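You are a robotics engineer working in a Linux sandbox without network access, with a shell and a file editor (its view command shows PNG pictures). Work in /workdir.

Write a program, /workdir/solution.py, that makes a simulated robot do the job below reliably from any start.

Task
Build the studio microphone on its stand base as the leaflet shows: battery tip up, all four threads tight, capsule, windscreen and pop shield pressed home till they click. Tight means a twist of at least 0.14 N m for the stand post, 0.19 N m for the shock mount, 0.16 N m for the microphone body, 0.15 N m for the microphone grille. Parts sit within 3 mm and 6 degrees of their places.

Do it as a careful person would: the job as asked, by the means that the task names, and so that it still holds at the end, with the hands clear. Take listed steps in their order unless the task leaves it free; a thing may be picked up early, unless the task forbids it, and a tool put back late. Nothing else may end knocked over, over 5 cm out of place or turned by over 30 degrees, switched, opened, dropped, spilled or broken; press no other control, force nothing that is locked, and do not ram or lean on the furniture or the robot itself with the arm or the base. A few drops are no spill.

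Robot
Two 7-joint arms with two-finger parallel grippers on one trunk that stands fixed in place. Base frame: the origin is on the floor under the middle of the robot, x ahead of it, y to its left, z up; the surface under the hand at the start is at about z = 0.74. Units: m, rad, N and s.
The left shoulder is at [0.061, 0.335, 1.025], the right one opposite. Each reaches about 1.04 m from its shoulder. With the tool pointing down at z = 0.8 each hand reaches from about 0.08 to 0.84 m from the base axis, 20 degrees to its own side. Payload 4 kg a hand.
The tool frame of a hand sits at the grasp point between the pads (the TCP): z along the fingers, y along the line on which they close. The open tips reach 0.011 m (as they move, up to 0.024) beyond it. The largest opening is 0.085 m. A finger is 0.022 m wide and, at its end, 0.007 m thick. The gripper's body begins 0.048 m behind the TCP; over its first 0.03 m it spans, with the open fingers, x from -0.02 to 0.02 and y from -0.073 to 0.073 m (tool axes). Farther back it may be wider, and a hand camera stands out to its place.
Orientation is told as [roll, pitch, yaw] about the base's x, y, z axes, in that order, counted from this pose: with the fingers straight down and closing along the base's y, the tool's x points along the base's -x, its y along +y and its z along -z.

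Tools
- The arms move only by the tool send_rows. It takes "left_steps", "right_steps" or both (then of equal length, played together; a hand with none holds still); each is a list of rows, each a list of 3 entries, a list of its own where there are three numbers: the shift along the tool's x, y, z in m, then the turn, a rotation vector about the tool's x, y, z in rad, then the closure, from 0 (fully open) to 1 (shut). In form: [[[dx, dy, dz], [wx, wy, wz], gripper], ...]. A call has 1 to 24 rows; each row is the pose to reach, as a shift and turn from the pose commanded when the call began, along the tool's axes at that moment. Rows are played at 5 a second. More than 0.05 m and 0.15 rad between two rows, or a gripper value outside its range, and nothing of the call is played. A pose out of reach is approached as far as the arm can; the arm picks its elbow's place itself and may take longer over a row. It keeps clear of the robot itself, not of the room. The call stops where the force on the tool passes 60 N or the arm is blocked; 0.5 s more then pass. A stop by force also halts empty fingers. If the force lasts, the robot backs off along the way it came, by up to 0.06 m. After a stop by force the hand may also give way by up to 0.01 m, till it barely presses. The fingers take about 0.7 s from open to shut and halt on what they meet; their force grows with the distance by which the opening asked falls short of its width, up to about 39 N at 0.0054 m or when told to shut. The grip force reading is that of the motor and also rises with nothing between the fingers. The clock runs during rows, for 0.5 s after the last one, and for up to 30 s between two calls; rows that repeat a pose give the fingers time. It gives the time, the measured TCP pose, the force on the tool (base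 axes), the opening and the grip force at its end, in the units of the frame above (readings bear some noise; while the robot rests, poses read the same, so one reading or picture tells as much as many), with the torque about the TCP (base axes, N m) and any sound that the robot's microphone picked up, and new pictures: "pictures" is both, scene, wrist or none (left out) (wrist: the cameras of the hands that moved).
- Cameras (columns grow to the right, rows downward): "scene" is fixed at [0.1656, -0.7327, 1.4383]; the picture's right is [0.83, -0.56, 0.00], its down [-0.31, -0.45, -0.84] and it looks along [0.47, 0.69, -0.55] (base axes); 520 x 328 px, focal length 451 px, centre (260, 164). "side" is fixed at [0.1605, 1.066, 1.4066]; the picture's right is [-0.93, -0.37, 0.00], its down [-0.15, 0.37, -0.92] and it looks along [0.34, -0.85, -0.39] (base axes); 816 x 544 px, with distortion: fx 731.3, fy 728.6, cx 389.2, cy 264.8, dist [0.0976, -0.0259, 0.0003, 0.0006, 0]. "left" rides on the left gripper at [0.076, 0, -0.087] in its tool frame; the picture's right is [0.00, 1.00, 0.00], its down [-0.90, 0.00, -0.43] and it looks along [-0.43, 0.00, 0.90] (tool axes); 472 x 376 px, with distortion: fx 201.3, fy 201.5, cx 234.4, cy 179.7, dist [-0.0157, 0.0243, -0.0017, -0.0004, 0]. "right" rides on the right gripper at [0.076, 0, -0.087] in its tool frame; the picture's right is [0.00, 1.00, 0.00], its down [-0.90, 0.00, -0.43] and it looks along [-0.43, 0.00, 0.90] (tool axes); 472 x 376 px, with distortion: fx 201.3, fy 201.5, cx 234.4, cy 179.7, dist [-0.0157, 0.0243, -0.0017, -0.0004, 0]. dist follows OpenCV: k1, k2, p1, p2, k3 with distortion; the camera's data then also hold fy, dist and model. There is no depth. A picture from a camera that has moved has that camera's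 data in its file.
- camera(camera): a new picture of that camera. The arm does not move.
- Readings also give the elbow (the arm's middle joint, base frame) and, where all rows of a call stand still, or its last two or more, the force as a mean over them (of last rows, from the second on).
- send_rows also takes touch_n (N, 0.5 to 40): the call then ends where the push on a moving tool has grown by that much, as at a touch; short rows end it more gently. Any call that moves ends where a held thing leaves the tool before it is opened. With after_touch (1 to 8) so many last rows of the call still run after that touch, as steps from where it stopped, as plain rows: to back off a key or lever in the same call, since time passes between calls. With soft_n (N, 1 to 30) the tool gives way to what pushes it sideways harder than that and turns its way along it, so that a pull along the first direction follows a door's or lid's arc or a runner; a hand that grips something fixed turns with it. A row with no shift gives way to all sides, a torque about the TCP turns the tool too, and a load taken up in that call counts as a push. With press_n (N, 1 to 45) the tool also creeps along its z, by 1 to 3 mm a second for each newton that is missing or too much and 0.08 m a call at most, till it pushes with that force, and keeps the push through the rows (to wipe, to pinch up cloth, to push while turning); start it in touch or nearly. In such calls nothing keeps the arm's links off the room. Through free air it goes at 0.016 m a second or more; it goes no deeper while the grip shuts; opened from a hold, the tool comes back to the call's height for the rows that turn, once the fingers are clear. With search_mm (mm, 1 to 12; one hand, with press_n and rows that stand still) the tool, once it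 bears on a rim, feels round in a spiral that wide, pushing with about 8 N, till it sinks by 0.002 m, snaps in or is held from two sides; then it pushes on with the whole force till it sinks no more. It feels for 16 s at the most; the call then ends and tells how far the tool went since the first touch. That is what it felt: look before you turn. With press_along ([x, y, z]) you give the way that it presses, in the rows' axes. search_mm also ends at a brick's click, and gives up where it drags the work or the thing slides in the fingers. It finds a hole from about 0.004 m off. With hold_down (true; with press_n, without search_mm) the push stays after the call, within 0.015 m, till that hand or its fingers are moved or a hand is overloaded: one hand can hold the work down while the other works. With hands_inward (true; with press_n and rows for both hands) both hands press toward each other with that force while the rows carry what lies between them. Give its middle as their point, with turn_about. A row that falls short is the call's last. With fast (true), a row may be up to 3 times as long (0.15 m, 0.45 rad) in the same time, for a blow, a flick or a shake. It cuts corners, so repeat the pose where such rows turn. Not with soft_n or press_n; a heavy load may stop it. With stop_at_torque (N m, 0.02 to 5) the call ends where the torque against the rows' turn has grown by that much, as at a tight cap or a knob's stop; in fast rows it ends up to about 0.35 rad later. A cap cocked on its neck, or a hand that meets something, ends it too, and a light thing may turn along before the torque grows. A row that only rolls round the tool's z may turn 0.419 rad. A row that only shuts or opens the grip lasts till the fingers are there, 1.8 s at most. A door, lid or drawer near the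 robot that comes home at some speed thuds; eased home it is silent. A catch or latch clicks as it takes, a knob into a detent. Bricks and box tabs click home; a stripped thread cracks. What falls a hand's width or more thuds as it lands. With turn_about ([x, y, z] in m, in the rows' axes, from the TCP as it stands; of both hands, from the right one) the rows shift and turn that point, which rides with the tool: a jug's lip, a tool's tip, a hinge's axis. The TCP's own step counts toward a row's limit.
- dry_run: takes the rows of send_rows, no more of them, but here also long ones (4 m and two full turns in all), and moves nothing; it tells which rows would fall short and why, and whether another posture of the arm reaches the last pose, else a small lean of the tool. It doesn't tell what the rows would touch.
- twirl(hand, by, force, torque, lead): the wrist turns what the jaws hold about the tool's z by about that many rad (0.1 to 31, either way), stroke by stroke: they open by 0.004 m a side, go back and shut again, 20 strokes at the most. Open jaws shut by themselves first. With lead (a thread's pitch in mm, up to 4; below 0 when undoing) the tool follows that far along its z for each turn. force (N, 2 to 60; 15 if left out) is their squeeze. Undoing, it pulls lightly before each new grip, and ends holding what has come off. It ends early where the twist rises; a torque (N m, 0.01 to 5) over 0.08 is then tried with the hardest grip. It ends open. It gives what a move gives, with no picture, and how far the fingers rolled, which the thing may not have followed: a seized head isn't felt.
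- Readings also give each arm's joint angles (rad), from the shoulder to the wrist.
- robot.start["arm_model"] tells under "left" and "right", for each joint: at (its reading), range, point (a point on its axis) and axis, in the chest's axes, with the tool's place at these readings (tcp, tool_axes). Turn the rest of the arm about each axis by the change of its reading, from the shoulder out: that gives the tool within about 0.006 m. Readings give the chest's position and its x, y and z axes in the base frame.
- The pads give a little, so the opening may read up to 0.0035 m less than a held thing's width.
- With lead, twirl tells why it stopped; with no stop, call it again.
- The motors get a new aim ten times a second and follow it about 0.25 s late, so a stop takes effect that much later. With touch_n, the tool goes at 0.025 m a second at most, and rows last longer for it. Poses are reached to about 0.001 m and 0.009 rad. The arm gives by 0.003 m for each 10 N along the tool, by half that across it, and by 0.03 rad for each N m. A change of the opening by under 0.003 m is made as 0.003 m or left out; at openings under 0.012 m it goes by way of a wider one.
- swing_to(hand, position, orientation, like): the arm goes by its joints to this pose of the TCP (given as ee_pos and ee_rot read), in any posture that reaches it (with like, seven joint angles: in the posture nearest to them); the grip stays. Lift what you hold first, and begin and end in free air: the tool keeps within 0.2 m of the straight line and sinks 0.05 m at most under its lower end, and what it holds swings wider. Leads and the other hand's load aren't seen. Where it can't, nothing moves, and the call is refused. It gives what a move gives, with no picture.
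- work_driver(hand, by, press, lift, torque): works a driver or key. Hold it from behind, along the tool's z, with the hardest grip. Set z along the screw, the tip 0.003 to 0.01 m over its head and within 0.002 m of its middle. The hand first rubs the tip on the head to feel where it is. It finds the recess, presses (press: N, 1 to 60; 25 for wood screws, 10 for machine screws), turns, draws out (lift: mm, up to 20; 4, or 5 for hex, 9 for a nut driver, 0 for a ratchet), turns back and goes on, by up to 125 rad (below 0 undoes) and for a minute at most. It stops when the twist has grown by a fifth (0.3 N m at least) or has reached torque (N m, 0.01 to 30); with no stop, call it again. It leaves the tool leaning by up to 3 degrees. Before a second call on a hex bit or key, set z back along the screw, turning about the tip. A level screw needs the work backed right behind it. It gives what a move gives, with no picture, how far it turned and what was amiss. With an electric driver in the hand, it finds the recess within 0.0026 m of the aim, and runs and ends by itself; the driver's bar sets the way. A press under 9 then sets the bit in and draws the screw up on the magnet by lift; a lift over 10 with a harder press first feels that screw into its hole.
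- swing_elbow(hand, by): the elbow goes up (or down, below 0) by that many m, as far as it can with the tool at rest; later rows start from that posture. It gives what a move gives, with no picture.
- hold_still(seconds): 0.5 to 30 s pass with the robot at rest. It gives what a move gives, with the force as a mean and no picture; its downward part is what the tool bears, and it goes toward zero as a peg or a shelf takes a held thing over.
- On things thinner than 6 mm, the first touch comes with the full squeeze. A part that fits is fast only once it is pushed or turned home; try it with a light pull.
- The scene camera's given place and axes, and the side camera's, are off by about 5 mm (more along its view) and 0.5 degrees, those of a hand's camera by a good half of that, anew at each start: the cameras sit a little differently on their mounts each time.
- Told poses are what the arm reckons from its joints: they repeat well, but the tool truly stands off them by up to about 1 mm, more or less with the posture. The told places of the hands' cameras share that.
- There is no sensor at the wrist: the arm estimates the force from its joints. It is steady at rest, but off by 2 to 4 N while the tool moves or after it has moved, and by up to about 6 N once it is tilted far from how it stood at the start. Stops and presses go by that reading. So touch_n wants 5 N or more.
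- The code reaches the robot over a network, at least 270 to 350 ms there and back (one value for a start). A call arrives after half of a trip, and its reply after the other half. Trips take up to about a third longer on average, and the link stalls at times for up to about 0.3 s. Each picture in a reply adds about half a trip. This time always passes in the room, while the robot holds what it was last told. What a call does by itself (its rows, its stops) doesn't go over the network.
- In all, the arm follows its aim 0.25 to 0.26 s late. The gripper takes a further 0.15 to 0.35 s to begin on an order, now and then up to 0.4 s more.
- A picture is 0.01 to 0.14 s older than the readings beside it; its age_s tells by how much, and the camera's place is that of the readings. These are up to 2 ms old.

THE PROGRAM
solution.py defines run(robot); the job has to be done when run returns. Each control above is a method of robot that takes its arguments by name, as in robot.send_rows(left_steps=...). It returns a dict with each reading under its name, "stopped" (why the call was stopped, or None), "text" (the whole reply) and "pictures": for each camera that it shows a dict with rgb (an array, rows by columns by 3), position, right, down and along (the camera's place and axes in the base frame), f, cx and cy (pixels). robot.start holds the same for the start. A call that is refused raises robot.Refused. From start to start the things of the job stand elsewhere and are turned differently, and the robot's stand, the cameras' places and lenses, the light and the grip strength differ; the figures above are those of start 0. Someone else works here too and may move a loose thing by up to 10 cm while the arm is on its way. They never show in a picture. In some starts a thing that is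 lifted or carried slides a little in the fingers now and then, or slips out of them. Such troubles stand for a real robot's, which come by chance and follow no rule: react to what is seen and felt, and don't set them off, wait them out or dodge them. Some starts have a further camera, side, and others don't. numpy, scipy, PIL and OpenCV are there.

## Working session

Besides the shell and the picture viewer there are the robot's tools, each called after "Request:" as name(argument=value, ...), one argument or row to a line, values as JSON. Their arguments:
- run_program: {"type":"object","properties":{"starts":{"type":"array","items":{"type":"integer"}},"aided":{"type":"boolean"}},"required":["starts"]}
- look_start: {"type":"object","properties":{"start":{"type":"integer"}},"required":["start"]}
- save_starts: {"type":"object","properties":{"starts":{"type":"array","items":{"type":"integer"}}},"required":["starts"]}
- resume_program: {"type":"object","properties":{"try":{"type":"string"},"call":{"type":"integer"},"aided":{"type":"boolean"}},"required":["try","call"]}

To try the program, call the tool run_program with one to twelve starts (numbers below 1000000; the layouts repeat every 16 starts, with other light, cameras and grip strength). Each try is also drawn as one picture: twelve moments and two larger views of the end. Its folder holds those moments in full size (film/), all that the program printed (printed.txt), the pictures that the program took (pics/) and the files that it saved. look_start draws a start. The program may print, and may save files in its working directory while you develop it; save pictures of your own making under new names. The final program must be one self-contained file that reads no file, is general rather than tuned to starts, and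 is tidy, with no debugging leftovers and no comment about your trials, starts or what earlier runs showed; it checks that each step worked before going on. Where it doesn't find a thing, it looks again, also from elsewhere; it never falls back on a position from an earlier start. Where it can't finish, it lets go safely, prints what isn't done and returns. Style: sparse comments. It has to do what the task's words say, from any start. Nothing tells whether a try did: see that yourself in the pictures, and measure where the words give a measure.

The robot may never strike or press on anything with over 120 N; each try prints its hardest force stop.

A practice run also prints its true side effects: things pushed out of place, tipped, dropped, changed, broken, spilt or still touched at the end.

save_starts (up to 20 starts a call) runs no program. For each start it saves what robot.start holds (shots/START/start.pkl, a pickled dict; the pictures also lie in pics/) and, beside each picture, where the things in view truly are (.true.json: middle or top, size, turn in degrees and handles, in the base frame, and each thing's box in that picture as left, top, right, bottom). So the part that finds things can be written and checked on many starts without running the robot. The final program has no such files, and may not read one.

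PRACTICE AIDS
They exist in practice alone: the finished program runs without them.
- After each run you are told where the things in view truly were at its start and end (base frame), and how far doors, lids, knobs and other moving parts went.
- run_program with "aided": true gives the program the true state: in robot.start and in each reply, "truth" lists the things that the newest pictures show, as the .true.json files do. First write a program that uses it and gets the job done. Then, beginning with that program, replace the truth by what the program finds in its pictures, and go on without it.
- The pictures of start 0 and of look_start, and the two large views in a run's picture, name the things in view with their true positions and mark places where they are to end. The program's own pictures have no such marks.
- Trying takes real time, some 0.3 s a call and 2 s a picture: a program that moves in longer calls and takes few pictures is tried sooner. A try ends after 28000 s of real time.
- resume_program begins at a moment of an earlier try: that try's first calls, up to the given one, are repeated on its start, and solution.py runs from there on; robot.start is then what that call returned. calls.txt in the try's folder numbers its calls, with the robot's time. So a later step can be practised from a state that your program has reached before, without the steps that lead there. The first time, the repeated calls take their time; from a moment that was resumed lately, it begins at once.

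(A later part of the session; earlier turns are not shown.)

```bash
cd /workdir && cat src/4_scene.py src/5_arm.py
```

```text
SURE = 0.35


class Fit:
    """Scores poses of one thing by how much better they explain the pictures than its absence."""

    def __init__(self, scene, thing, views):
        self.scene, self.thing, self.views, self.gains = scene, thing, views, []
        for view in views:
            expected, taken = scene.expected(view, scene.things(thing))
            fixtures = [fixture for fixture in scene.fixtures if fixture is not thing]
            fixed = cv2.dilate(np.uint8(scene.expected(view, fixtures)[1]), np.ones((7, 7))) > 0
            gain = np.zeros((*taken.shape, MIRROR + 3), np.float32)
            gain[..., 1:-1] = view.odds - np.take_along_axis(view.odds, expected[..., None], 2)
            gain[..., -1] = -gain.max(axis=2)
            gain[expected == UNKNOWN] = np.clip(gain[expected == UNKNOWN], -1, 0.2)
            gain[expected == PAPER] = np.minimum(gain[expected == PAPER], 1)
            gain[taken] = np.maximum(gain[taken], 0) / 2
            gain[fixed] = np.maximum(gain[fixed], 0) / 3
            gain[~view.seen] = 0
            self.gains.append(gain)
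        self.index = np.arange(taken.size).reshape(taken.shape) * (MIRROR + 3)

    def evidence(self, p, R, rim=False):
        """Summed gain of each pose; with rim, less what is left unexplained just around it."""
        total = np.zeros(len(p))
        for view, gain in zip(self.views, self.gains):
            for i, (window, labels) in enumerate(view.paint(self.thing, p, R, 4 * rim)):
                if rim and labels.size:
                    near, far = (cv2.dilate(labels, np.ones((n, n), np.uint8)) for n in (3, 9))
                    labels[(far > 0) & (near == 0)] = MIRROR + 2
                total[i] += gain.take(self.index[window] + labels).sum()
        return total

    def area(self, p, R):
        """The pixels that the thing would show in all the pictures together."""
        return sum(np.count_nonzero(view.seen[window] & (labels > 0)) for view in self.views
                   for window, labels in view.paint(self.thing, p[None], R[None]))

    def in_sight(self):
        """Whether some picture shows most of the place where the thing is thought to be."""
        skin = placed(self.thing.skin, self.thing.p, self.thing.R)
        return any(view.sample(view.seen, skin)[1].mean() > 0.7 for view in self.views)

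    def quality(self, p, R):
        return self.evidence(p[None], R[None], rim=True)[0] / (self.area(p, R) + 100)

    def settle(self, p, R):
        points = placed(self.thing.skin, p, R)
        return p - UP * (points[..., 2] - self.scene.height(points, self.thing)).min(axis=-1)[..., None]

    def refine(self, p, R, step=0.004, halvings=3):
        thing = self.thing
        centre = UP * thing.length / 2
        if thing.round:
            R = frame(R[:, 2], UP + [0.01, 0.003, 0])
        middle, area = p + R @ centre, self.area(p, R) + 100
        lever = max(thing.length / 2, thing.radius)

        def poses(changes):
            changes = np.pad(changes, ((0, 0), (0, thing.round)))
            turned = R @ turn(changes[:, 3:] / lever)
            rest = self.settle(middle + changes[:, :3] - turned @ centre, turned)
            return rest + UP * changes[:, 2:3], turned

        def score(changes):
            ps, Rs = poses(changes)
            height = (ps + Rs @ centre)[:, 2] + 2 * np.abs(changes[:, 2])
            return self.evidence(ps, Rs) / area - 25 * height

        best, _ = climb(score, [step] * (6 - thing.round), halvings)
        ps, Rs = poses(best[None])
        return ps[0], Rs[0]

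    def adjust(self, p, R, leeway, pivot=None, axes=np.eye(3)):
        """The best fit near a pose, given how far it may well shift along and turn about the axes."""
        freedoms = np.diag(leeway)[np.flatnonzero(leeway)]
        pivot = p if pivot is None else pivot

        def poses(changes):
            shift, spin = (half @ axes.T for half in np.hsplit(changes @ freedoms, 2))
            return pivot + shift + turn(spin) @ (p - pivot), turn(spin) @ R

        best, _ = climb(lambda changes: self.evidence(*poses(changes)) - 10 * norm(changes) ** 2,
                        [0.5] * len(freedoms), 4)
        ps, Rs = poses(best[None])
        return ps[0], Rs[0]

    def at_rest(self, p, R):
        """The best fit near a pose that stands or lies flat."""
        thing = self.thing
        middle = p + R[:, 2] * thing.length / 2
        if thing.round:
            R = frame(R[:, 2], UP + [0.01, 0.003, 0])
        steepest = R[:, np.abs(R[2]).argmax()]
        R = turn(swing(steepest * np.sign(steepest[2]), UP)) @ R
        p = self.settle(middle - R[:, 2] * thing.length / 2, R)
        yaw = 0 if thing.round and abs(R[2, 2]) > 0.5 else 0.2
        return self.adjust(p, R, [0.008, 0.008, 0, 0, 0, yaw], p + R[:, 2] * thing.length / 2)

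    def propped(self, p, R):
        """Whether there is a step or a thing that it could lean on; a slender part stands or falls."""
        thing, skin = self.thing, placed(self.thing.skin, p, R)
        if thing.round and thing.length > 3.5 * thing.radius and abs(R[2, 2]) > 0.7:
            return False
        gap = self.scene.clearance(np.pad(skin, ((0, 0), (0, 1))), thing)
        return np.ptp(self.scene.height(skin, thing)) > 0 or gap < (0.002 if thing.round else 0.012)

    def track(self, p, R):
        """The best fit near a pose, or like it, in which the thing could stay."""
        free = [self.refine(*pose, 0.002, 2) for pose in self.variants(*self.refine(p, R))]
        poses = [self.at_rest(*pose) for pose in [(p, R), *free]]
        return self.choose(poses + [pose for pose in free if self.propped(*pose)])

    def find(self, least=SURE):
        """The thing's pose, near its last one or elsewhere; p is None if it is not in sight."""
        thing, scene = self.thing, self.scene
        if thing.name == "pop shield":
            slots = [(scene.holder.p, scene.holder.R)]
            if "windscreen" not in scene.parts and scene.base.p is not None:
                slots.append(scene.seat(thing))
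            pose = self.choose([self.adjust(*slot, [0.0007, 0.0007, 0, 0.04, 0.04, 0.05]) for slot in slots])
            if self.quality(*pose) > 2 * SURE:
                return pose
        poses = [] if thing.p is None else [self.track(thing.p, thing.R)]
        if not poses or self.quality(*poses[0]) < 3 * SURE or thing.moved_by(*poses[0]) > 0.008:
            poses.append(self.track(*self.search()))
        pose = self.choose(poses)
        free = self.scene.from_walls(placed(thing.skin, *pose)).min() > -0.012
        return pose if free and self.quality(*pose) > least else (None, thing.R)

    def postures(self):
        """Ways the thing may rest: a height at which it shows well, its turns, and how many spots
        to try. The pop shield may also lean on something."""
        thing, around = self.thing, np.linspace(0, 2 * np.pi, 16, endpoint=False)
        low, standing = 1.4 * thing.cue.half.min(), np.array([np.eye(3), TOOL_DOWN])
        if thing.name == "base":
            return [(low, turn(UP * around[:, None]), 6)]
        if thing.round:
            return [(low, np.r_[frame(heading(around), -UP), standing], 6), (thing.length, standing, 4)]
        return [(low + rise, frame(heading(around) + UP * np.tan(np.arcsin(rise / thing.cue.centre[2])), -UP),
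                 2 if rise else 6) for rise in np.arange(0, 0.17, 0.02)]

    def spots(self, height, count):
        """Places on the desk where the pictures agree on a blob like the thing's largest piece."""
        cells, cue = self.scene.mat.cells(), self.thing.cue
        cells[:, 2] = self.scene.height(cells, self.thing) + height
        free = self.scene.from_walls(cells) > 0
        own = [1 + piece.material for piece in self.thing.solids]
        votes, voters = np.zeros(len(cells)), np.zeros(len(cells))
        for view, gain in zip(self.views, self.gains):
            values, seen = view.sample(gain, cells)
            votes += seen * np.maximum(values[:, own].max(axis=1) + values[:, 1 + cue.material], 0)
            voters += seen
        votes = (free * self.odds(cells) * votes / (voters + 0.5)).reshape(len(DESK_CELLS[0]), -1)
        blur = 0.7 * cue.half[0] / CELL
        blobs = cv2.GaussianBlur(votes, (0, 0), blur) - cv2.GaussianBlur(votes, (0, 0), 2.5 * blur)
        peaks = np.flatnonzero(blobs == cv2.dilate(blobs, np.ones((5, 5), np.uint8)))
        return cells[peaks[np.argsort(-blobs.flat[peaks])[:count]]]

    def search(self):
        """A rough fit, anywhere on the desk."""
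        starts = []
        for height, turns, count in self.postures():
            for spot in self.spots(height, count):
                ps = self.settle(spot - turns @ self.thing.cue.centre, turns)
                scores = self.evidence(ps, turns, rim=True) * self.odds(ps)
                starts += [(scores[i], ps[i], turns[i]) for i in np.argsort(-scores)[:3]]
        starts.sort(key=lambda start: -start[0])
        return self.choose([self.refine(p, R, 0.006, 1) for _, p, R in starts[:6]])

    def variants(self, p, R):
        """The pose, and others that look much like it."""
        thing, disc = self.thing, self.thing.cue
        if thing.round:
            turns = [R, R @ TOOL_DOWN]
            if thing.length < 2 * thing.radius:
                turns += [np.eye(3), TOOL_DOWN, *frame(heading(np.radians(ROUND[::4])), -UP)]
            return [(p + (R - turned)[:, 2] * thing.length / 2, turned) for turned in turns]
        turns = R @ turn(np.outer(np.radians(np.arange(0, 360, 3)), disc.axes[:, 2]))
        ps = p + (R - turns) @ disc.centre
        best = self.evidence(ps, turns).argmax()
        return [(ps[best], turns[best])]

    def choose(self, poses):
        ps, Rs = map(np.array, zip(*poses))
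        return poses[np.argmax(self.evidence(ps, Rs, rim=True) * self.odds(ps))]

    def odds(self, points):
        """Well beside the mat, what looks like a part is more often something else."""
        return np.interp(np.abs(self.scene.mat.local(points)[:, 1]), [BESIDE_MAT, 0.55], [1, 0.3])


class Scene:
    """What is known of the desk: the mat, what is fixed on it, and the parts."""

    def __init__(self):
        self.mat, self.holder, self.fixtures, self.fitted = None, None, [], []
        self.parts = {name: Thing(name, pieces) for name, pieces in SHAPES.items()}
        self.base, self.earlier_shape = self.parts["base"], None

    def find_mat(self, views):
        self.mat, self.fixtures = Mat(views), []
        for name, (place, pieces) in FIXTURES.items():
            fixture = Thing(name, pieces)
            fixture.p, fixture.R = self.mat.p + self.mat.R @ place, self.mat.R
            self.fixtures.append(fixture)
        self.holder = self.fixtures[-1]

    def things(self, apart_from=None):
        return [thing for thing in (*self.fixtures, *self.parts.values())
                if thing is not apart_from and thing.p is not None]

    def expected(self, view, things):
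        """The material that each pixel should show, and where that is a thing's."""
        expected, taken = view.ground.copy(), np.zeros_like(view.seen)
        for thing in sorted(things, key=lambda t: -norm(t.middle - view.p)):
            (window, labels), = view.paint(thing, thing.p[None], thing.R[None])
            expected[window][labels > 0] = labels[labels > 0] - 1
            taken[window] |= labels > 0
        return expected, taken

    def map_clutter(self, views):
        """Note how far each cell is from what lies beside the mat and is no part."""
        cells = self.mat.cells()
        votes = np.zeros(len(cells))
        for view in views:
            strange = np.sign(np.log(0.3) - view.odds[..., WOOD]) * (self.expected(view, self.things())[0] == WOOD)
            values, seen = view.sample(strange, cells)
            votes += seen * values
        near_part = np.min([part.distance(cells) for part in self.things()], axis=0) < 0.012
        free = (votes <= 0) | near_part | (np.abs(self.mat.local(cells)[:, 1]) < BESIDE_MAT)
        free = free.reshape(len(DESK_CELLS[0]), -1).astype(np.uint8)
        self.mat.clutter = CELL * cv2.distanceTransform(free, cv2.DIST_L2, 5)

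    def height(self, points, thing):
        """Of what the thing could rest on at these points: the desk, the mat or the base's disc."""
        ground, base = self.mat.height(points), self.base
        if base in self.fitted and thing is not base:
            ground[norm(points[..., :2] - base.p[:2]) < base.radius] = base.p[2] + DISC_TOP
        return ground

    def headroom(self, spheres):
        """How far each set of spheres is above the desk and the mat."""
        local = self.mat.local(spheres[..., :3])
        above_mat = np.maximum(local[..., 2], self.mat.outside(local) - 0.0015)
        return (np.minimum(spheres[..., 2] - DESK, above_mat) - spheres[..., 3]).min(axis=-1)

    def from_walls(self, points):
        """How far points are from the leaflets, the wall, the clutter and the robot's trunk."""
        local = self.mat.local(points)
        aside = np.abs(local[..., 1])
        between = np.minimum(aside - LEAFLET_HALF_WIDTH, OTHER_LEAFLETS - aside)
        least = np.max([self.mat.before_leaflet(local), local[..., 2] - LEAFLET_TOP, between], axis=0)
        return np.min([least, WALL - local[..., 0], self.mat.from_clutter(local),
                       norm(points[..., :2]) - TRUNK], axis=0)

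    def clearance(self, spheres, apart_from=None):
        """How far each set of spheres is from all that stands on the desk or around it."""
        least = self.from_walls(spheres[..., :3])
        for thing in self.things(apart_from):
            least = np.minimum(least, thing.distance(spheres[..., :3]))
        return (least - spheres[..., 3]).min(axis=-1)

    def stands(self, part):
        """Whether the part is upright, on level ground."""
        around = part.p + part.radius * heading(np.radians(ROUND))
        return angle_between(part.axis, UP) < 0.1 and np.ptp(self.height(around, part)) == 0

    def seat(self, part):
        """The part's place in the finished microphone; the pop shield's x points at it."""
        p = self.base.p + UP * SEATS[part.name].bottom
        if part.round:
            return p, np.eye(3)
        return p + self.base.R[:, 0] * SOCKET_REACH, self.base.R @ turn(np.pi * UP)

    def join(self, part):
        """Make the seated part one thing with the base, leaving out what is hidden."""
        seat = SEATS[part.name]
        self.fitted.append(part)
        self.earlier_shape = self.base.pieces
        if seat.pitch:
            self.base.grip = part.grip[0], part.grip[1] + 1000 * seat.bottom, ()
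        if part.round:
            lower = [piece.cut(0, -1, seat.joint) if piece.round else piece for piece in self.base.pieces]
            upper = [piece.cut(seat.bottom, seat.joint, 1) for piece in part.pieces]
            self.base.shape([piece for piece in lower + upper if piece])
            del self.parts[part.name]

    def lose_last(self):
        """The part that was joined last has come off again."""
        part = self.fitted.pop()
        self.parts[part.name], part.p = part, None
        self.base.shape(self.earlier_shape)


# ---------------------------------------------------------------- arms

LOAD_SHIFTED = "left the tool"


def path(corners, R0, R1, stride, turned=(0, 1), winding=0):
    """Rows of poses along the corners, with a rest at each; turned is the share of the way from
    R0 to R1 at each corner. The tool's z swings the short way, and the tool rolls about it."""
    tilt = swing(R0[:, 2], R1[:, 2])
    rest = (turn(tilt) @ R0).T @ R1
    roll = np.arctan2(rest[1, 0], rest[0, 0]) + 2 * np.pi * winding
    keys, rows = np.c_[corners, turned], []
    for start, end in zip(keys, keys[1:]):
        angle = (end[3] - start[3]) * np.hypot(norm(tilt), roll)
        count = int(np.ceil(max(norm(end[:3] - start[:3]) / stride, angle / 0.1)))
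        rows += [*np.linspace(start, end, count + 1)[1:], end]
    rows = np.array(rows)
    return rows[:, :3], rolled(turn(rows[:, 3:] * tilt) @ R0, rows[:, 3] * roll)


class Arm:
    def __init__(self, robot, hand):
        self.robot, self.hand, self.side = robot, hand, SIDES[hand]
        model, chest = robot.start["arm_model"][hand], np.array(robot.start["chest position"])
        self.zero, self.limits = np.array(model["at"]), np.array(model["range"]).T
        self.pivots, self.axes = np.array(model["point"]) + chest, unit(np.array(model["axis"]))
        self.tcp = np.array(model["tcp"]) + chest
        self.tool = Rotation.from_matrix(np.array(model["tool_axes"]).T).as_matrix()
        self.correction, self.calibrated = np.zeros(6), False
        self.closure, self.heard = 0.0, ""
        self.load = None
        self.read(robot.start)

    def read(self, reply):
        self.p = np.array(reply[f"{self.hand}_ee_pos"])
        self.R = Rotation.from_euler("xyz", reply[f"{self.hand}_ee_rot"]).as_matrix() @ TOOL_DOWN
        self.q = np.array(reply[f"{self.hand}_joint angles"])
        self.gap = reply[f"{self.hand}_finger_gap"]
        self.stopped = reply.get("stopped") or ""
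        self.listen(reply)
        if self.load:
            self.load.follow()

    def listen(self, reply):
        self.heard += " ".join(line for line in reply["text"].splitlines() if line.startswith("heard"))

    def kinematics(self, q):
        """Tool poses, Jacobians and the joints' places for a batch of joint angles."""
        R, shift = np.tile(np.eye(3), (len(q), 1, 1)), np.zeros((len(q), 3))
        pivots, axes = np.empty((2, len(q), 7, 3))
        for i in range(7):
            pivots[:, i], axes[:, i] = R @ self.pivots[i] + shift, R @ self.axes[i]
            R = R @ turn(np.outer(q[:, i] - self.zero[i], self.axes[i]))
            shift = pivots[:, i] - R @ self.pivots[i]
        p = R @ self.tcp + shift
        jacobian = np.concatenate([np.cross(axes, p[:, None] - pivots), 0.3 * axes], axis=2)
        return p, R @ self.tool, jacobian.transpose(0, 2, 1), pivots

    def solve(self, p, R, near=None, rounds=25):
        """Joint angles for a batch of poses, and their strain: 0 easy, over 1 out of reach."""
        if near is None:
            way = p - 0.3 * R[:, :, 2] - self.pivots[1]
            q = np.tile([0, 0.5, 0, 1.5, 0, 1.1, 0], (len(p), 1))
            q[:, 0] = self.axes[0, 2] * np.arctan2(way[:, 1], way[:, 0])
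            rest = self.kinematics(q)[1].transpose(0, 2, 1) @ R
            q[:, 6] = np.arctan2(rest[:, 1, 0], rest[:, 0, 0]) * (self.axes[6] @ self.tool[:, 2])
        else:
            q = np.broadcast_to(near, (len(p), 7)).copy()
        low, high = self.limits - [[0] * 6 + [9], [0] * 6 + [-9]]
        for _ in range(rounds):
            at, axes, jacobian, _ = self.kinematics(q)
            error = np.c_[p - at, 0.3 * Rotation.from_matrix(R @ axes.transpose(0, 2, 1)).as_rotvec()]
            transposed = jacobian.transpose(0, 2, 1)
            inverse = transposed @ np.linalg.inv(jacobian @ transposed + 2e-4 * np.eye(6))
            wish = (0.3 * (np.clip(q, low + 0.5, high - 0.5) - q) - q * [0, 0, 0.1, 0, 0, 0, 0])
            step = wish + (inverse @ (error[..., None] - jacobian @ wish[..., None]))[..., 0]
            q = np.clip(q + step / np.maximum(1, np.abs(step).max(axis=1) / 0.4)[:, None], low, high)
        if near is None:
            q[:, 6] = (q[:, 6] + np.pi) % (2 * np.pi) - np.pi
        room = np.c_[q - self.limits[0], self.limits[1] - q, 1.6 - q[:, 0], q[:, 3] - 0.25, q[:, 5] - 0.05]
        strain = np.maximum(0, 1 - room / 0.45) ** 2 * 1.7
        return q, strain.max(axis=1) + np.maximum(0, norm(error) - 0.002) / 0.003

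    def upright(self, p, roll):
        """The tool's axes when it points down at p, rolled from the middle of the wrist's range."""
        return rolled(frame(-UP, p - self.pivots[1]), roll)

    def forearm(self, q):
        """Spheres along the lower forearm, for a batch of joint angles."""
        pivots = self.kinematics(q)[3]
        centres = pivots[:, 5:6] + (pivots[:, 3:4] - pivots[:, 5:6]) * np.linspace(0, 0.45, 4)[:, None]
        return np.pad(centres, ((0, 0), (0, 0), (0, 1)), constant_values=0.06)

    def play(self, ps, Rs, **options):
        """Send the tool through these poses; False if a call was stopped."""
        for first in range(0, len(ps), 24):
            shifts = (ps[first:first + 24] - self.p) @ self.R
            turns = Rotation.from_matrix(self.R.T @ Rs[first:first + 24]).as_rotvec()
            rows = [[s, t, self.closure] for s, t in zip(shifts.tolist(), turns.tolist())]
            self.read(self.robot.send_rows(**{f"{self.hand}_steps": rows}, **options))
            if self.stopped:
                return False
        return True

    def move(self, p, R=None, stride=0.02, **options):
        """Go straight to a pose, also if the load shifts; False if something else stops the tool."""
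        R = self.R if R is None else R
        while not self.play(*path([self.p, p], self.R, R, stride), **options):
            if LOAD_SHIFTED not in self.stopped:
                return False
        return True

    def mend_posture(self):
        """The arm lets its elbow sink, or begins with its shoulder turned round; the plans count
        on the elbow being up."""
        q = self.solve(self.p[None], self.R[None])[0][0]
        if self.p[2] > 1.0 and not self.load and abs(q[0] - self.q[0]) > 1.0:
            angles = Rotation.from_matrix(self.R @ TOOL_DOWN).as_euler("xyz")
            with suppress(self.robot.Refused):
                self.read(self.robot.swing_to(hand=self.hand, position=self.p.tolist(),
                                              orientation=angles.tolist(), like=q.tolist()))
        wanted, now = self.kinematics(np.array([q, self.q]))[3][:, 3, 2]
        if wanted - now > 0.015:
            self.read(self.robot.swing_elbow(hand=self.hand, by=float(wanted - now)))

    def settle_at(self, p, R):
        for _ in range(3):
            if norm(p - self.p) > 0.0004 or norm(R - self.R).max() > 0.004:
                self.move(p, R)

    def grip(self, gap):
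        self.closure = float(np.clip(1 - gap / WIDEST, 0, 1))
        self.play(self.p[None], self.R[None])

    def press(self, force, seconds, **options):
        rows = int(5 * seconds)
        self.play(np.tile(self.p, (rows, 1)), np.tile(self.R, (rows, 1, 1)), press_n=force,
                  press_along=(-UP @ self.R).tolist(), **options)
```

```bash
cd /workdir && cat src/6_plan.py
```

```text
# ---------------------------------------------------------------- planning

FITTER = "right"
SOCKET_HEADING = np.radians(-42)
STAND_OFF = 0.07
SAG = 0.025  # how far a part may slide down in the fingers
FIT, STAND, LAY, SHIFT = range(4)
PROGRESS_COST = np.array([0.0, 1.5, 4.0, 6.5])
SLANTS = 15, 30, 45, 55, 62, 68, 80, 90, 105, 120, 130, 145, 180


class Grasp:
    """A pose of a tool on a part; offset and attitude are the part's pose in the tool's axes."""

    def __init__(self, arm, part, p, R, width, opening, use):
        self.arm, self.part, self.width, self.opening, self.use = arm, part, width, opening, use
        self.soft = part.name == "windscreen"
        self.fix(p, R)

    def fix(self, p, R):
        self.p, self.R = p, R
        self.offset, self.attitude = (self.part.p - p) @ R, R.T @ self.part.R

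    def holds(self):
        """Whether the fingers stand as far apart as the part would keep them."""
        return max(self.width / 3, self.width - 0.008 * (1 + self.soft)) < self.arm.gap < self.width + 0.004

    def follow(self):
        """Move the part along with the hand, unless the fingers have lost it."""
        arm, part = self.arm, self.part
        if arm.gap < self.width and not self.holds():
            arm.load = part.p = None
            raise Slipped(f"the {part.name} slipped out of the fingers")
        part.p, part.R = arm.p + arm.R @ self.offset, arm.R @ self.attitude

    @property
    def before(self):
        return self.p - STAND_OFF * self.R[:, 2]

    def holding(self, p, R):
        """The tool's poses that bring the part to p and R."""
        axes = R @ self.attitude.T
        return p - axes @ self.offset, axes


def crowding(distance, scale):
    return 4 * np.exp(-np.maximum(distance, -5 * scale) / scale)


def grips(part):
    """Ways to hold the part, in its own axes: fingertips, tool axes, width, use and cost."""
    width, top, levels = part.grip
    slant, level, depth, around = (rows := grid(SLANTS, levels, [0, 5, 12], ROUND, [width])).T[:4]
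    bite = depth * np.sin(np.radians(slant)) + 11 * np.abs(np.cos(np.radians(slant)))
    cost = crowding(bite, 2) + 0.5 - depth / 40 + np.abs(level - levels[:1]) / 20
    if part.name == "base":
        rows = np.concatenate([grid([lean], [top + lean / 6], [0], ROUND, [width], [STAND], [lean / 8])
                               for lean in (0, 15, 30)])
    elif part.name == "pop shield":
        leans = [62, 75, 90, 105, 118]
        rows = np.r_[np.c_[rows, np.full(len(rows), FIT), cost][(np.abs(slant - 55) < 15) & (around == 180)],
                     grid(leans, [26, 38, 50], [2], [180], [width], [LAY], [1]),
                     grid(leans, NECK_LEVELS, [2], [180], [NECK_WIDTH], [LAY], [1])]
    else:
        rows = np.r_[grid([0], [top], [0], ROUND, [width], [FIT, STAND], [0]),
                     np.c_[rows, np.digitize(slant, [0, 70, 160]), cost]]
    slant, level, depth, around, width, use, cost = rows.T
    slant, radial = np.radians(slant)[:, None], heading(np.radians(around))
    along, closing = -np.cos(slant) * UP - np.sin(slant) * radial, np.cross(UP, radial)
    tips = (UP * level[:, None] + along * depth[:, None]) / 1000
    ways = [np.c_[tips, along, closing * flip, width / 1000, use, cost] for flip in (1, -1)]
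    if part.round:
        around, flip, depth, aside = grid(np.radians(ROUND), [1, -1], [0.001, 0.004, 0.009], [0, -1, 1]).T
        along = heading(around)
        tips = UP * part.length / 2 + along * depth[:, None] + np.cross(UP, along) * 0.007 * aside[:, None]
        by_ends = np.tile([part.length, LAY], (len(tips), 1))
        ways.append(np.c_[tips, along, flip[:, None] * UP, by_ends, 1 + np.abs(aside) + (depth < 0.004)])
    tips, along, closing, rest = np.split(np.concatenate(ways), [3, 6, 9], axis=1)
    use = rest[:, 1].astype(int)
    return tips, frame(along, np.cross(closing, along)), rest[:, 0], use, rest[:, 2] + PROGRESS_COST[use]


def plan_grasp(scene, arms, part, failed=()):
    """The best grasp that brings the part nearer to being fitted, or None."""
    tips, R, width, use, cost = grips(part)
    R, tips = part.R @ R, placed(tips, part.p, part.R)
    p = tips - R[:, :, 2] * tip_reach(width)[:, None]
    lean = angle_between(R[:, :, 2], -UP)
    closed = placed_spheres(hand_spheres(width), p, R)
    cost += crowding(scene.headroom(closed) + 0.001, 0.001) + 0.5 * lean ** 2
    cost += crowding((part.distance(closed[:, -len(PALM):, :3]) - PALM[:, 3]).min(axis=1), 0.003)
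    if part.round:
        cost[(use == FIT) & (not scene.stands(part))] = np.inf
    for grasp in failed:
        cost += 3 * np.exp(-norm(p - grasp.p) / 0.02 - norm(R - grasp.R).max(axis=1) / 0.5)
    index, margin = grid(np.flatnonzero((cost < 12) & (lean < 1.22)), [0.004, 0.007, 0.012]).T
    p, R, width, use, cost = (values[index.astype(int)] for values in (p, R, width, use, cost))
    opening = np.minimum(width + 2 * margin, WIDEST)
    hand = placed_spheres(hand_spheres(opening), p, R)
    sweep = [hand - np.pad(R[:, None, :, 2] * back, ((0, 0), (0, 0), (0, 1)))
             for back in (0, 0.006, 0.013, 0.026, 0.045, STAND_OFF)]
    sweep += [placed_spheres(hand_spheres(gap), p + shift, R)
              for gap, shift in ((width, 0), (width, 0.025 * UP), (WIDEST, -STAND_OFF * R[:, :, 2]))]
    cost += crowding(np.min([scene.clearance(spheres, part) for spheres in sweep], axis=0), 0.004)
    cost += crowding(np.min([scene.headroom(spheres) for spheres in sweep[:3]], axis=0) + 0.001, 0.001)
    cost += crowding((opening - width) / 2, 0.002)

    options = []
    short = np.argsort(cost)[:500]
    for arm in arms.values():
        q, strain = arm.solve(p[short], R[short])
        strain = np.maximum(strain, arm.solve(p[short] - STAND_OFF * R[short, :, 2], R[short], q, 6)[1])
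        strain[scene.clearance(arm.forearm(q)) < 0.01] = np.inf
        strain[(use[short] == FIT) & (arm.hand != FITTER) & part.round] = np.inf
        away = norm(p[short] - STAND_OFF * R[short, :, 2] - arm.p) + 0.05 * norm(R[short] - arm.R).max(axis=1)
        total = cost[short] + strain + 0.4 * np.minimum(away / 0.05, 1) + 0.3 * (arm.hand != FITTER)
        options += [(total[k], Grasp(arm, part, p[i], R[i], width[i], opening[i], use[i]))
                    for k, i in enumerate(short) if strain[k] < 1]
    hopeless = set()
    for total, grasp in sorted(options, key=lambda option: option[0]):
        kind = grasp.arm, grasp.use, *np.round(part.axis @ np.c_[grasp.R, grasp.p], 3)
        if total < 16 and kind not in hopeless:
            if can_fit(scene, grasp) if grasp.use == FIT else plan_place(scene, arms, grasp):
                return grasp
            if part.round and grasp.use != FIT:
                hopeless.add(kind)
    return None


def can_fit(scene, grasp):
    """Whether the hand can centre the part by a crosswise grip, and bring it to its seat."""
    part, arm = grasp.part, grasp.arm
    if not part.round:
        p, R = grasp.holding(*scene.seat(part))
        return np.isfinite(ease(scene, arm, p[None], R[None], grasp.width + 0.006, part)[0])
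    R = rolled(grasp.R, np.linspace(0, np.pi / 2, 7))
    p = np.tile(grasp.p, (7, 1))
    spheres = placed_spheres(hand_spheres(grasp.opening), p, R)
    return scene.clearance(spheres, part).min() > 0.006 and arm.solve(p, R)[1].max() < 0.7


def ease(scene, arm, p, R, gap, part):
    """The cost of coming to each of these poses along the tool's z; infinite where it can't be."""
    hand = hand_spheres(gap)
    q, strain = arm.solve(p, R)
    free = scene.clearance(arm.forearm(q), part)
    for spheres, shift in ((hand, 0), (hand, 0.05 * UP), (hand_spheres(WIDEST), -STAND_OFF * R[:, :, 2])):
        free = np.minimum(free, scene.clearance(placed_spheres(spheres, p + shift, R), part))
        strain = np.maximum(strain, arm.solve(p + shift, R, q, 5)[1])
    fine = (strain < 0.9) & (free > 0.008) & (scene.headroom(placed_spheres(hand, p, R)) > 0.002)
    return np.where(fine, crowding(free, 0.008) + 2 * strain, np.inf)


def plan_side_view(scene, grasp):
    """A pose of the tool that shows the part from another side than the way in to the grasp."""
    aside = heading(np.radians([90, 135, 180, 225, 270])) @ grasp.R.T
    p = grasp.before + np.concatenate([0.11 * aside + UP * rise for rise in (0.01, 0.06, 0.12)])
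    R = np.tile(grasp.R, (len(p), 1, 1))
    cost = sum(ease(scene, grasp.arm, at, R, WIDEST, None) for at in (p, (p + grasp.before) / 2))
    _, down, ahead = (((grasp.part.middle - p) @ grasp.R - CAMERA_PLACE) @ CAMERA_AXES).T
    cost += 8 * p[:, 2] + norm(p - grasp.arm.p) + 6 * np.maximum(np.abs(down / ahead + 0.1) - 0.45, 0)
    return p[cost.argmin()] if np.isfinite(cost.min()) else grasp.before + 0.04 * UP, grasp.R


def plan_place(scene, arms, grasp):
    """Where to set the grasped part down in the open, as its (p, R), or None."""
    part, mat, gap = grasp.part, scene.mat, min(grasp.width + 0.02, WIDEST)
    lay = grasp.use == LAY or part.name == "pop shield"
    if part is scene.base:
        spots = placed(grid([-0.125, -0.105], np.arange(-0.24, 0.2, 0.02), [0]), mat.p, mat.R)
        turns = turn(UP * SOCKET_HEADING)[None]
        cost = 6 * np.abs(spots[:, 1] + 0.04)
    else:
        rows = [-0.14, -0.1, -0.06, 0.05, 0.08, 0.11, 0.14]
        spots = placed(grid(rows, np.arange(-0.2, 0.21, 0.04), [0]), mat.p, mat.R)
        posture = TOOL_DOWN if grasp.use == SHIFT else np.eye(3)
        if lay:
            posture = frame(-grasp.attitude[2] * [1, 1, 0], UP).T
        turns = turn(UP * np.radians(ROUND)[:, None]) @ posture
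        to_base, fitter = norm(spots - scene.base.p), arms[FITTER]
        strain = fitter.solve(spots + (STAND_OFF + 0.06) * UP, fitter.upright(spots, 0))[1]
        cost = (2 * norm(spots - part.p) + 2 * to_base + 30 * np.maximum(0.15 - to_base, 0)
                + 1.5 * (mat.height(spots) < MAT) + crowding(0.9 - strain, 0.25))
        cost += sum(2 * (norm(spots - earlier) < 0.05) for earlier in part.stood)
    spots[:, 2] = mat.height(spots)
    room = scene.clearance(np.c_[spots + 0.02 * UP, np.full(len(spots), part.radius)][:, None], part)
    cost += np.where(room > 0.02, crowding(room, 0.02), np.inf)
    spot, way = grid(np.argsort(cost)[:16], range(len(turns))).T
    R = turns[way]
    p = spots[spot] - R[:, :, 2] * [1, 1, 0] * part.length / 2
    p[:, 2] -= (R[:, 2] @ part.skin.T).min(axis=1)
    if part.name == "pop shield":
        hand = placed_spheres(hand_spheres(gap), *grasp.holding(p, R))
        p[:, 2] += np.maximum(0, 0.003 - scene.headroom(hand))
    at, axes = grasp.holding(p, R)
    cost = cost[spot] + ease(scene, grasp.arm, at, axes, gap, part) + 0.15 * norm(axes - grasp.R).max(axis=1)
    if lay:
        top, skin = R[:, :, 2], placed(part.skin, p, R)
        grip = p + top * part.grip[2][0] / 1000 + 0.03 * unit(UP + 0.55 * top)
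        cost += ease(scene, fitter, grip, frame(-UP - 0.55 * top, top), gap + 0.012, part)
        room = scene.clearance(np.pad(skin, ((0, 0), (0, 0), (0, 1))), part)
        cost[(room < 0.015) | (np.ptp(mat.height(skin), axis=1) > 0)] = np.inf
    best = cost.argmin()
    return (p[best], R[best]) if np.isfinite(cost[best]) else None


def ways(start, end, low):
    """Corners of routes, and how far the tool has turned at each: first those up, across and
    down, the short or low ones foremost; then detours drawn at random."""
    def in_order(routes):
        def cost(route):
            corners, turned = route
            length = norm(np.diff(corners, axis=0)).sum()
            return length + 3 * low * corners[:, 2].max() + abs(turned[2] - 0.5) / 8
        return sorted(routes, key=cost)

    sideways, plain = unit(np.cross(end - start + [1e-6, 0, 0], UP)), []
    for rise, aside, arch, turned in grid(np.arange(0, 0.34, 0.03), [0, 0.1, -0.1, 0.2, -0.2],
                                          [0, 0.08], [0.5, 0, 1]):
        level = min(start[2], end[2]) + rise
        first, last = (p + UP * max(level - p[2], 0) for p in (start, end))
        middle = (first + last) / 2 + aside * sideways + arch * UP
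        plain.append((np.array([start, first, middle, last, end]), [0, 0, turned, 1, 1]))
    random, detours = np.random.default_rng(0), []
    for spread in np.linspace(0.02, 0.12, 800):
        first, middle, last = random.normal(spread * UP, spread, (3, 3))
        corners = [start, start + first, (start + first + end + last + middle) / 2, end + last, end]
        detours.append((np.array(corners), [0, *np.sort(np.clip(random.uniform(-0.5, 1.5, 3), 0, 1)), 1]))
    return in_order(plain) + in_order(detours)


def too_close(free, ps, margin):
    """By how much rows lack the margin; near its ends a route need do little better than they."""
    wanted = np.minimum(*(free[end] + 0.15 * norm(ps - ps[end]) for end in (0, -1)))
    return max(0, (np.minimum(wanted, margin) - free).max()) / (0.75 * margin)


def plan_route(scene, arm, p, R):
    """Rows that take the tool to p and R, clear of things and within the joints' ranges."""
    spheres, held, margin = hand_spheres(arm.gap), None, 0.025
    if arm.load:
        held, margin = arm.load.part, 0.015
        skin = placed(held.skin[::3], arm.load.offset, arm.load.attitude)
        spheres = np.r_[spheres, np.pad(skin, ((0, 0), (0, 1)))]
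    q = arm.solve(np.array([arm.p, p]), np.array([arm.R, R]))[0]
    q[0, 6] += 2 * np.pi * np.round((arm.q[6] - q[0, 6]) / (2 * np.pi))
    ps, Rs = path([arm.p, p], arm.R, R, 0.05)
    rolls = np.unwrap(np.r_[q[0, 6], arm.solve(ps, Rs)[0][:, 6]])
    winding = np.round((q[1, 6] - rolls[-1]) / (2 * np.pi) * (arm.axes[6] @ arm.tool[:, 2]))
    best, least = None, 1.0
    for corners, turned in ways(arm.p, p, bool(held)):
        ps, Rs = path(corners, arm.R, R, 0.025 if held else 0.04, turned, winding)
        fault = 0
        if scene.mat:
            shapes = placed_spheres(spheres, ps, Rs)
            free = np.minimum(scene.clearance(shapes, held), scene.headroom(shapes) - 0.008)
            fault = too_close(free, ps, margin)
            if held and fault < least:
                sagging = shapes[:, -len(skin):] - [0, 0, SAG, 0]
                fault += min(0.5, too_close(scene.clearance(sagging, held), ps, margin))
        if fault < least:
            q, strain = arm.solve(ps, Rs, rounds=15)
            fault += 2 * max(0, strain.max() - max(0.6, strain[0], strain[-1]))
            fault += bool(scene.mat and scene.clearance(arm.forearm(q), held).min() < -0.005)
        if fault < least - 0.1:
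            best, least = (ps, Rs), fault
        if least < 0.2:
            break
    if best is None:
        raise NoWay(f"the {arm.hand} arm finds no way")
    return best
```

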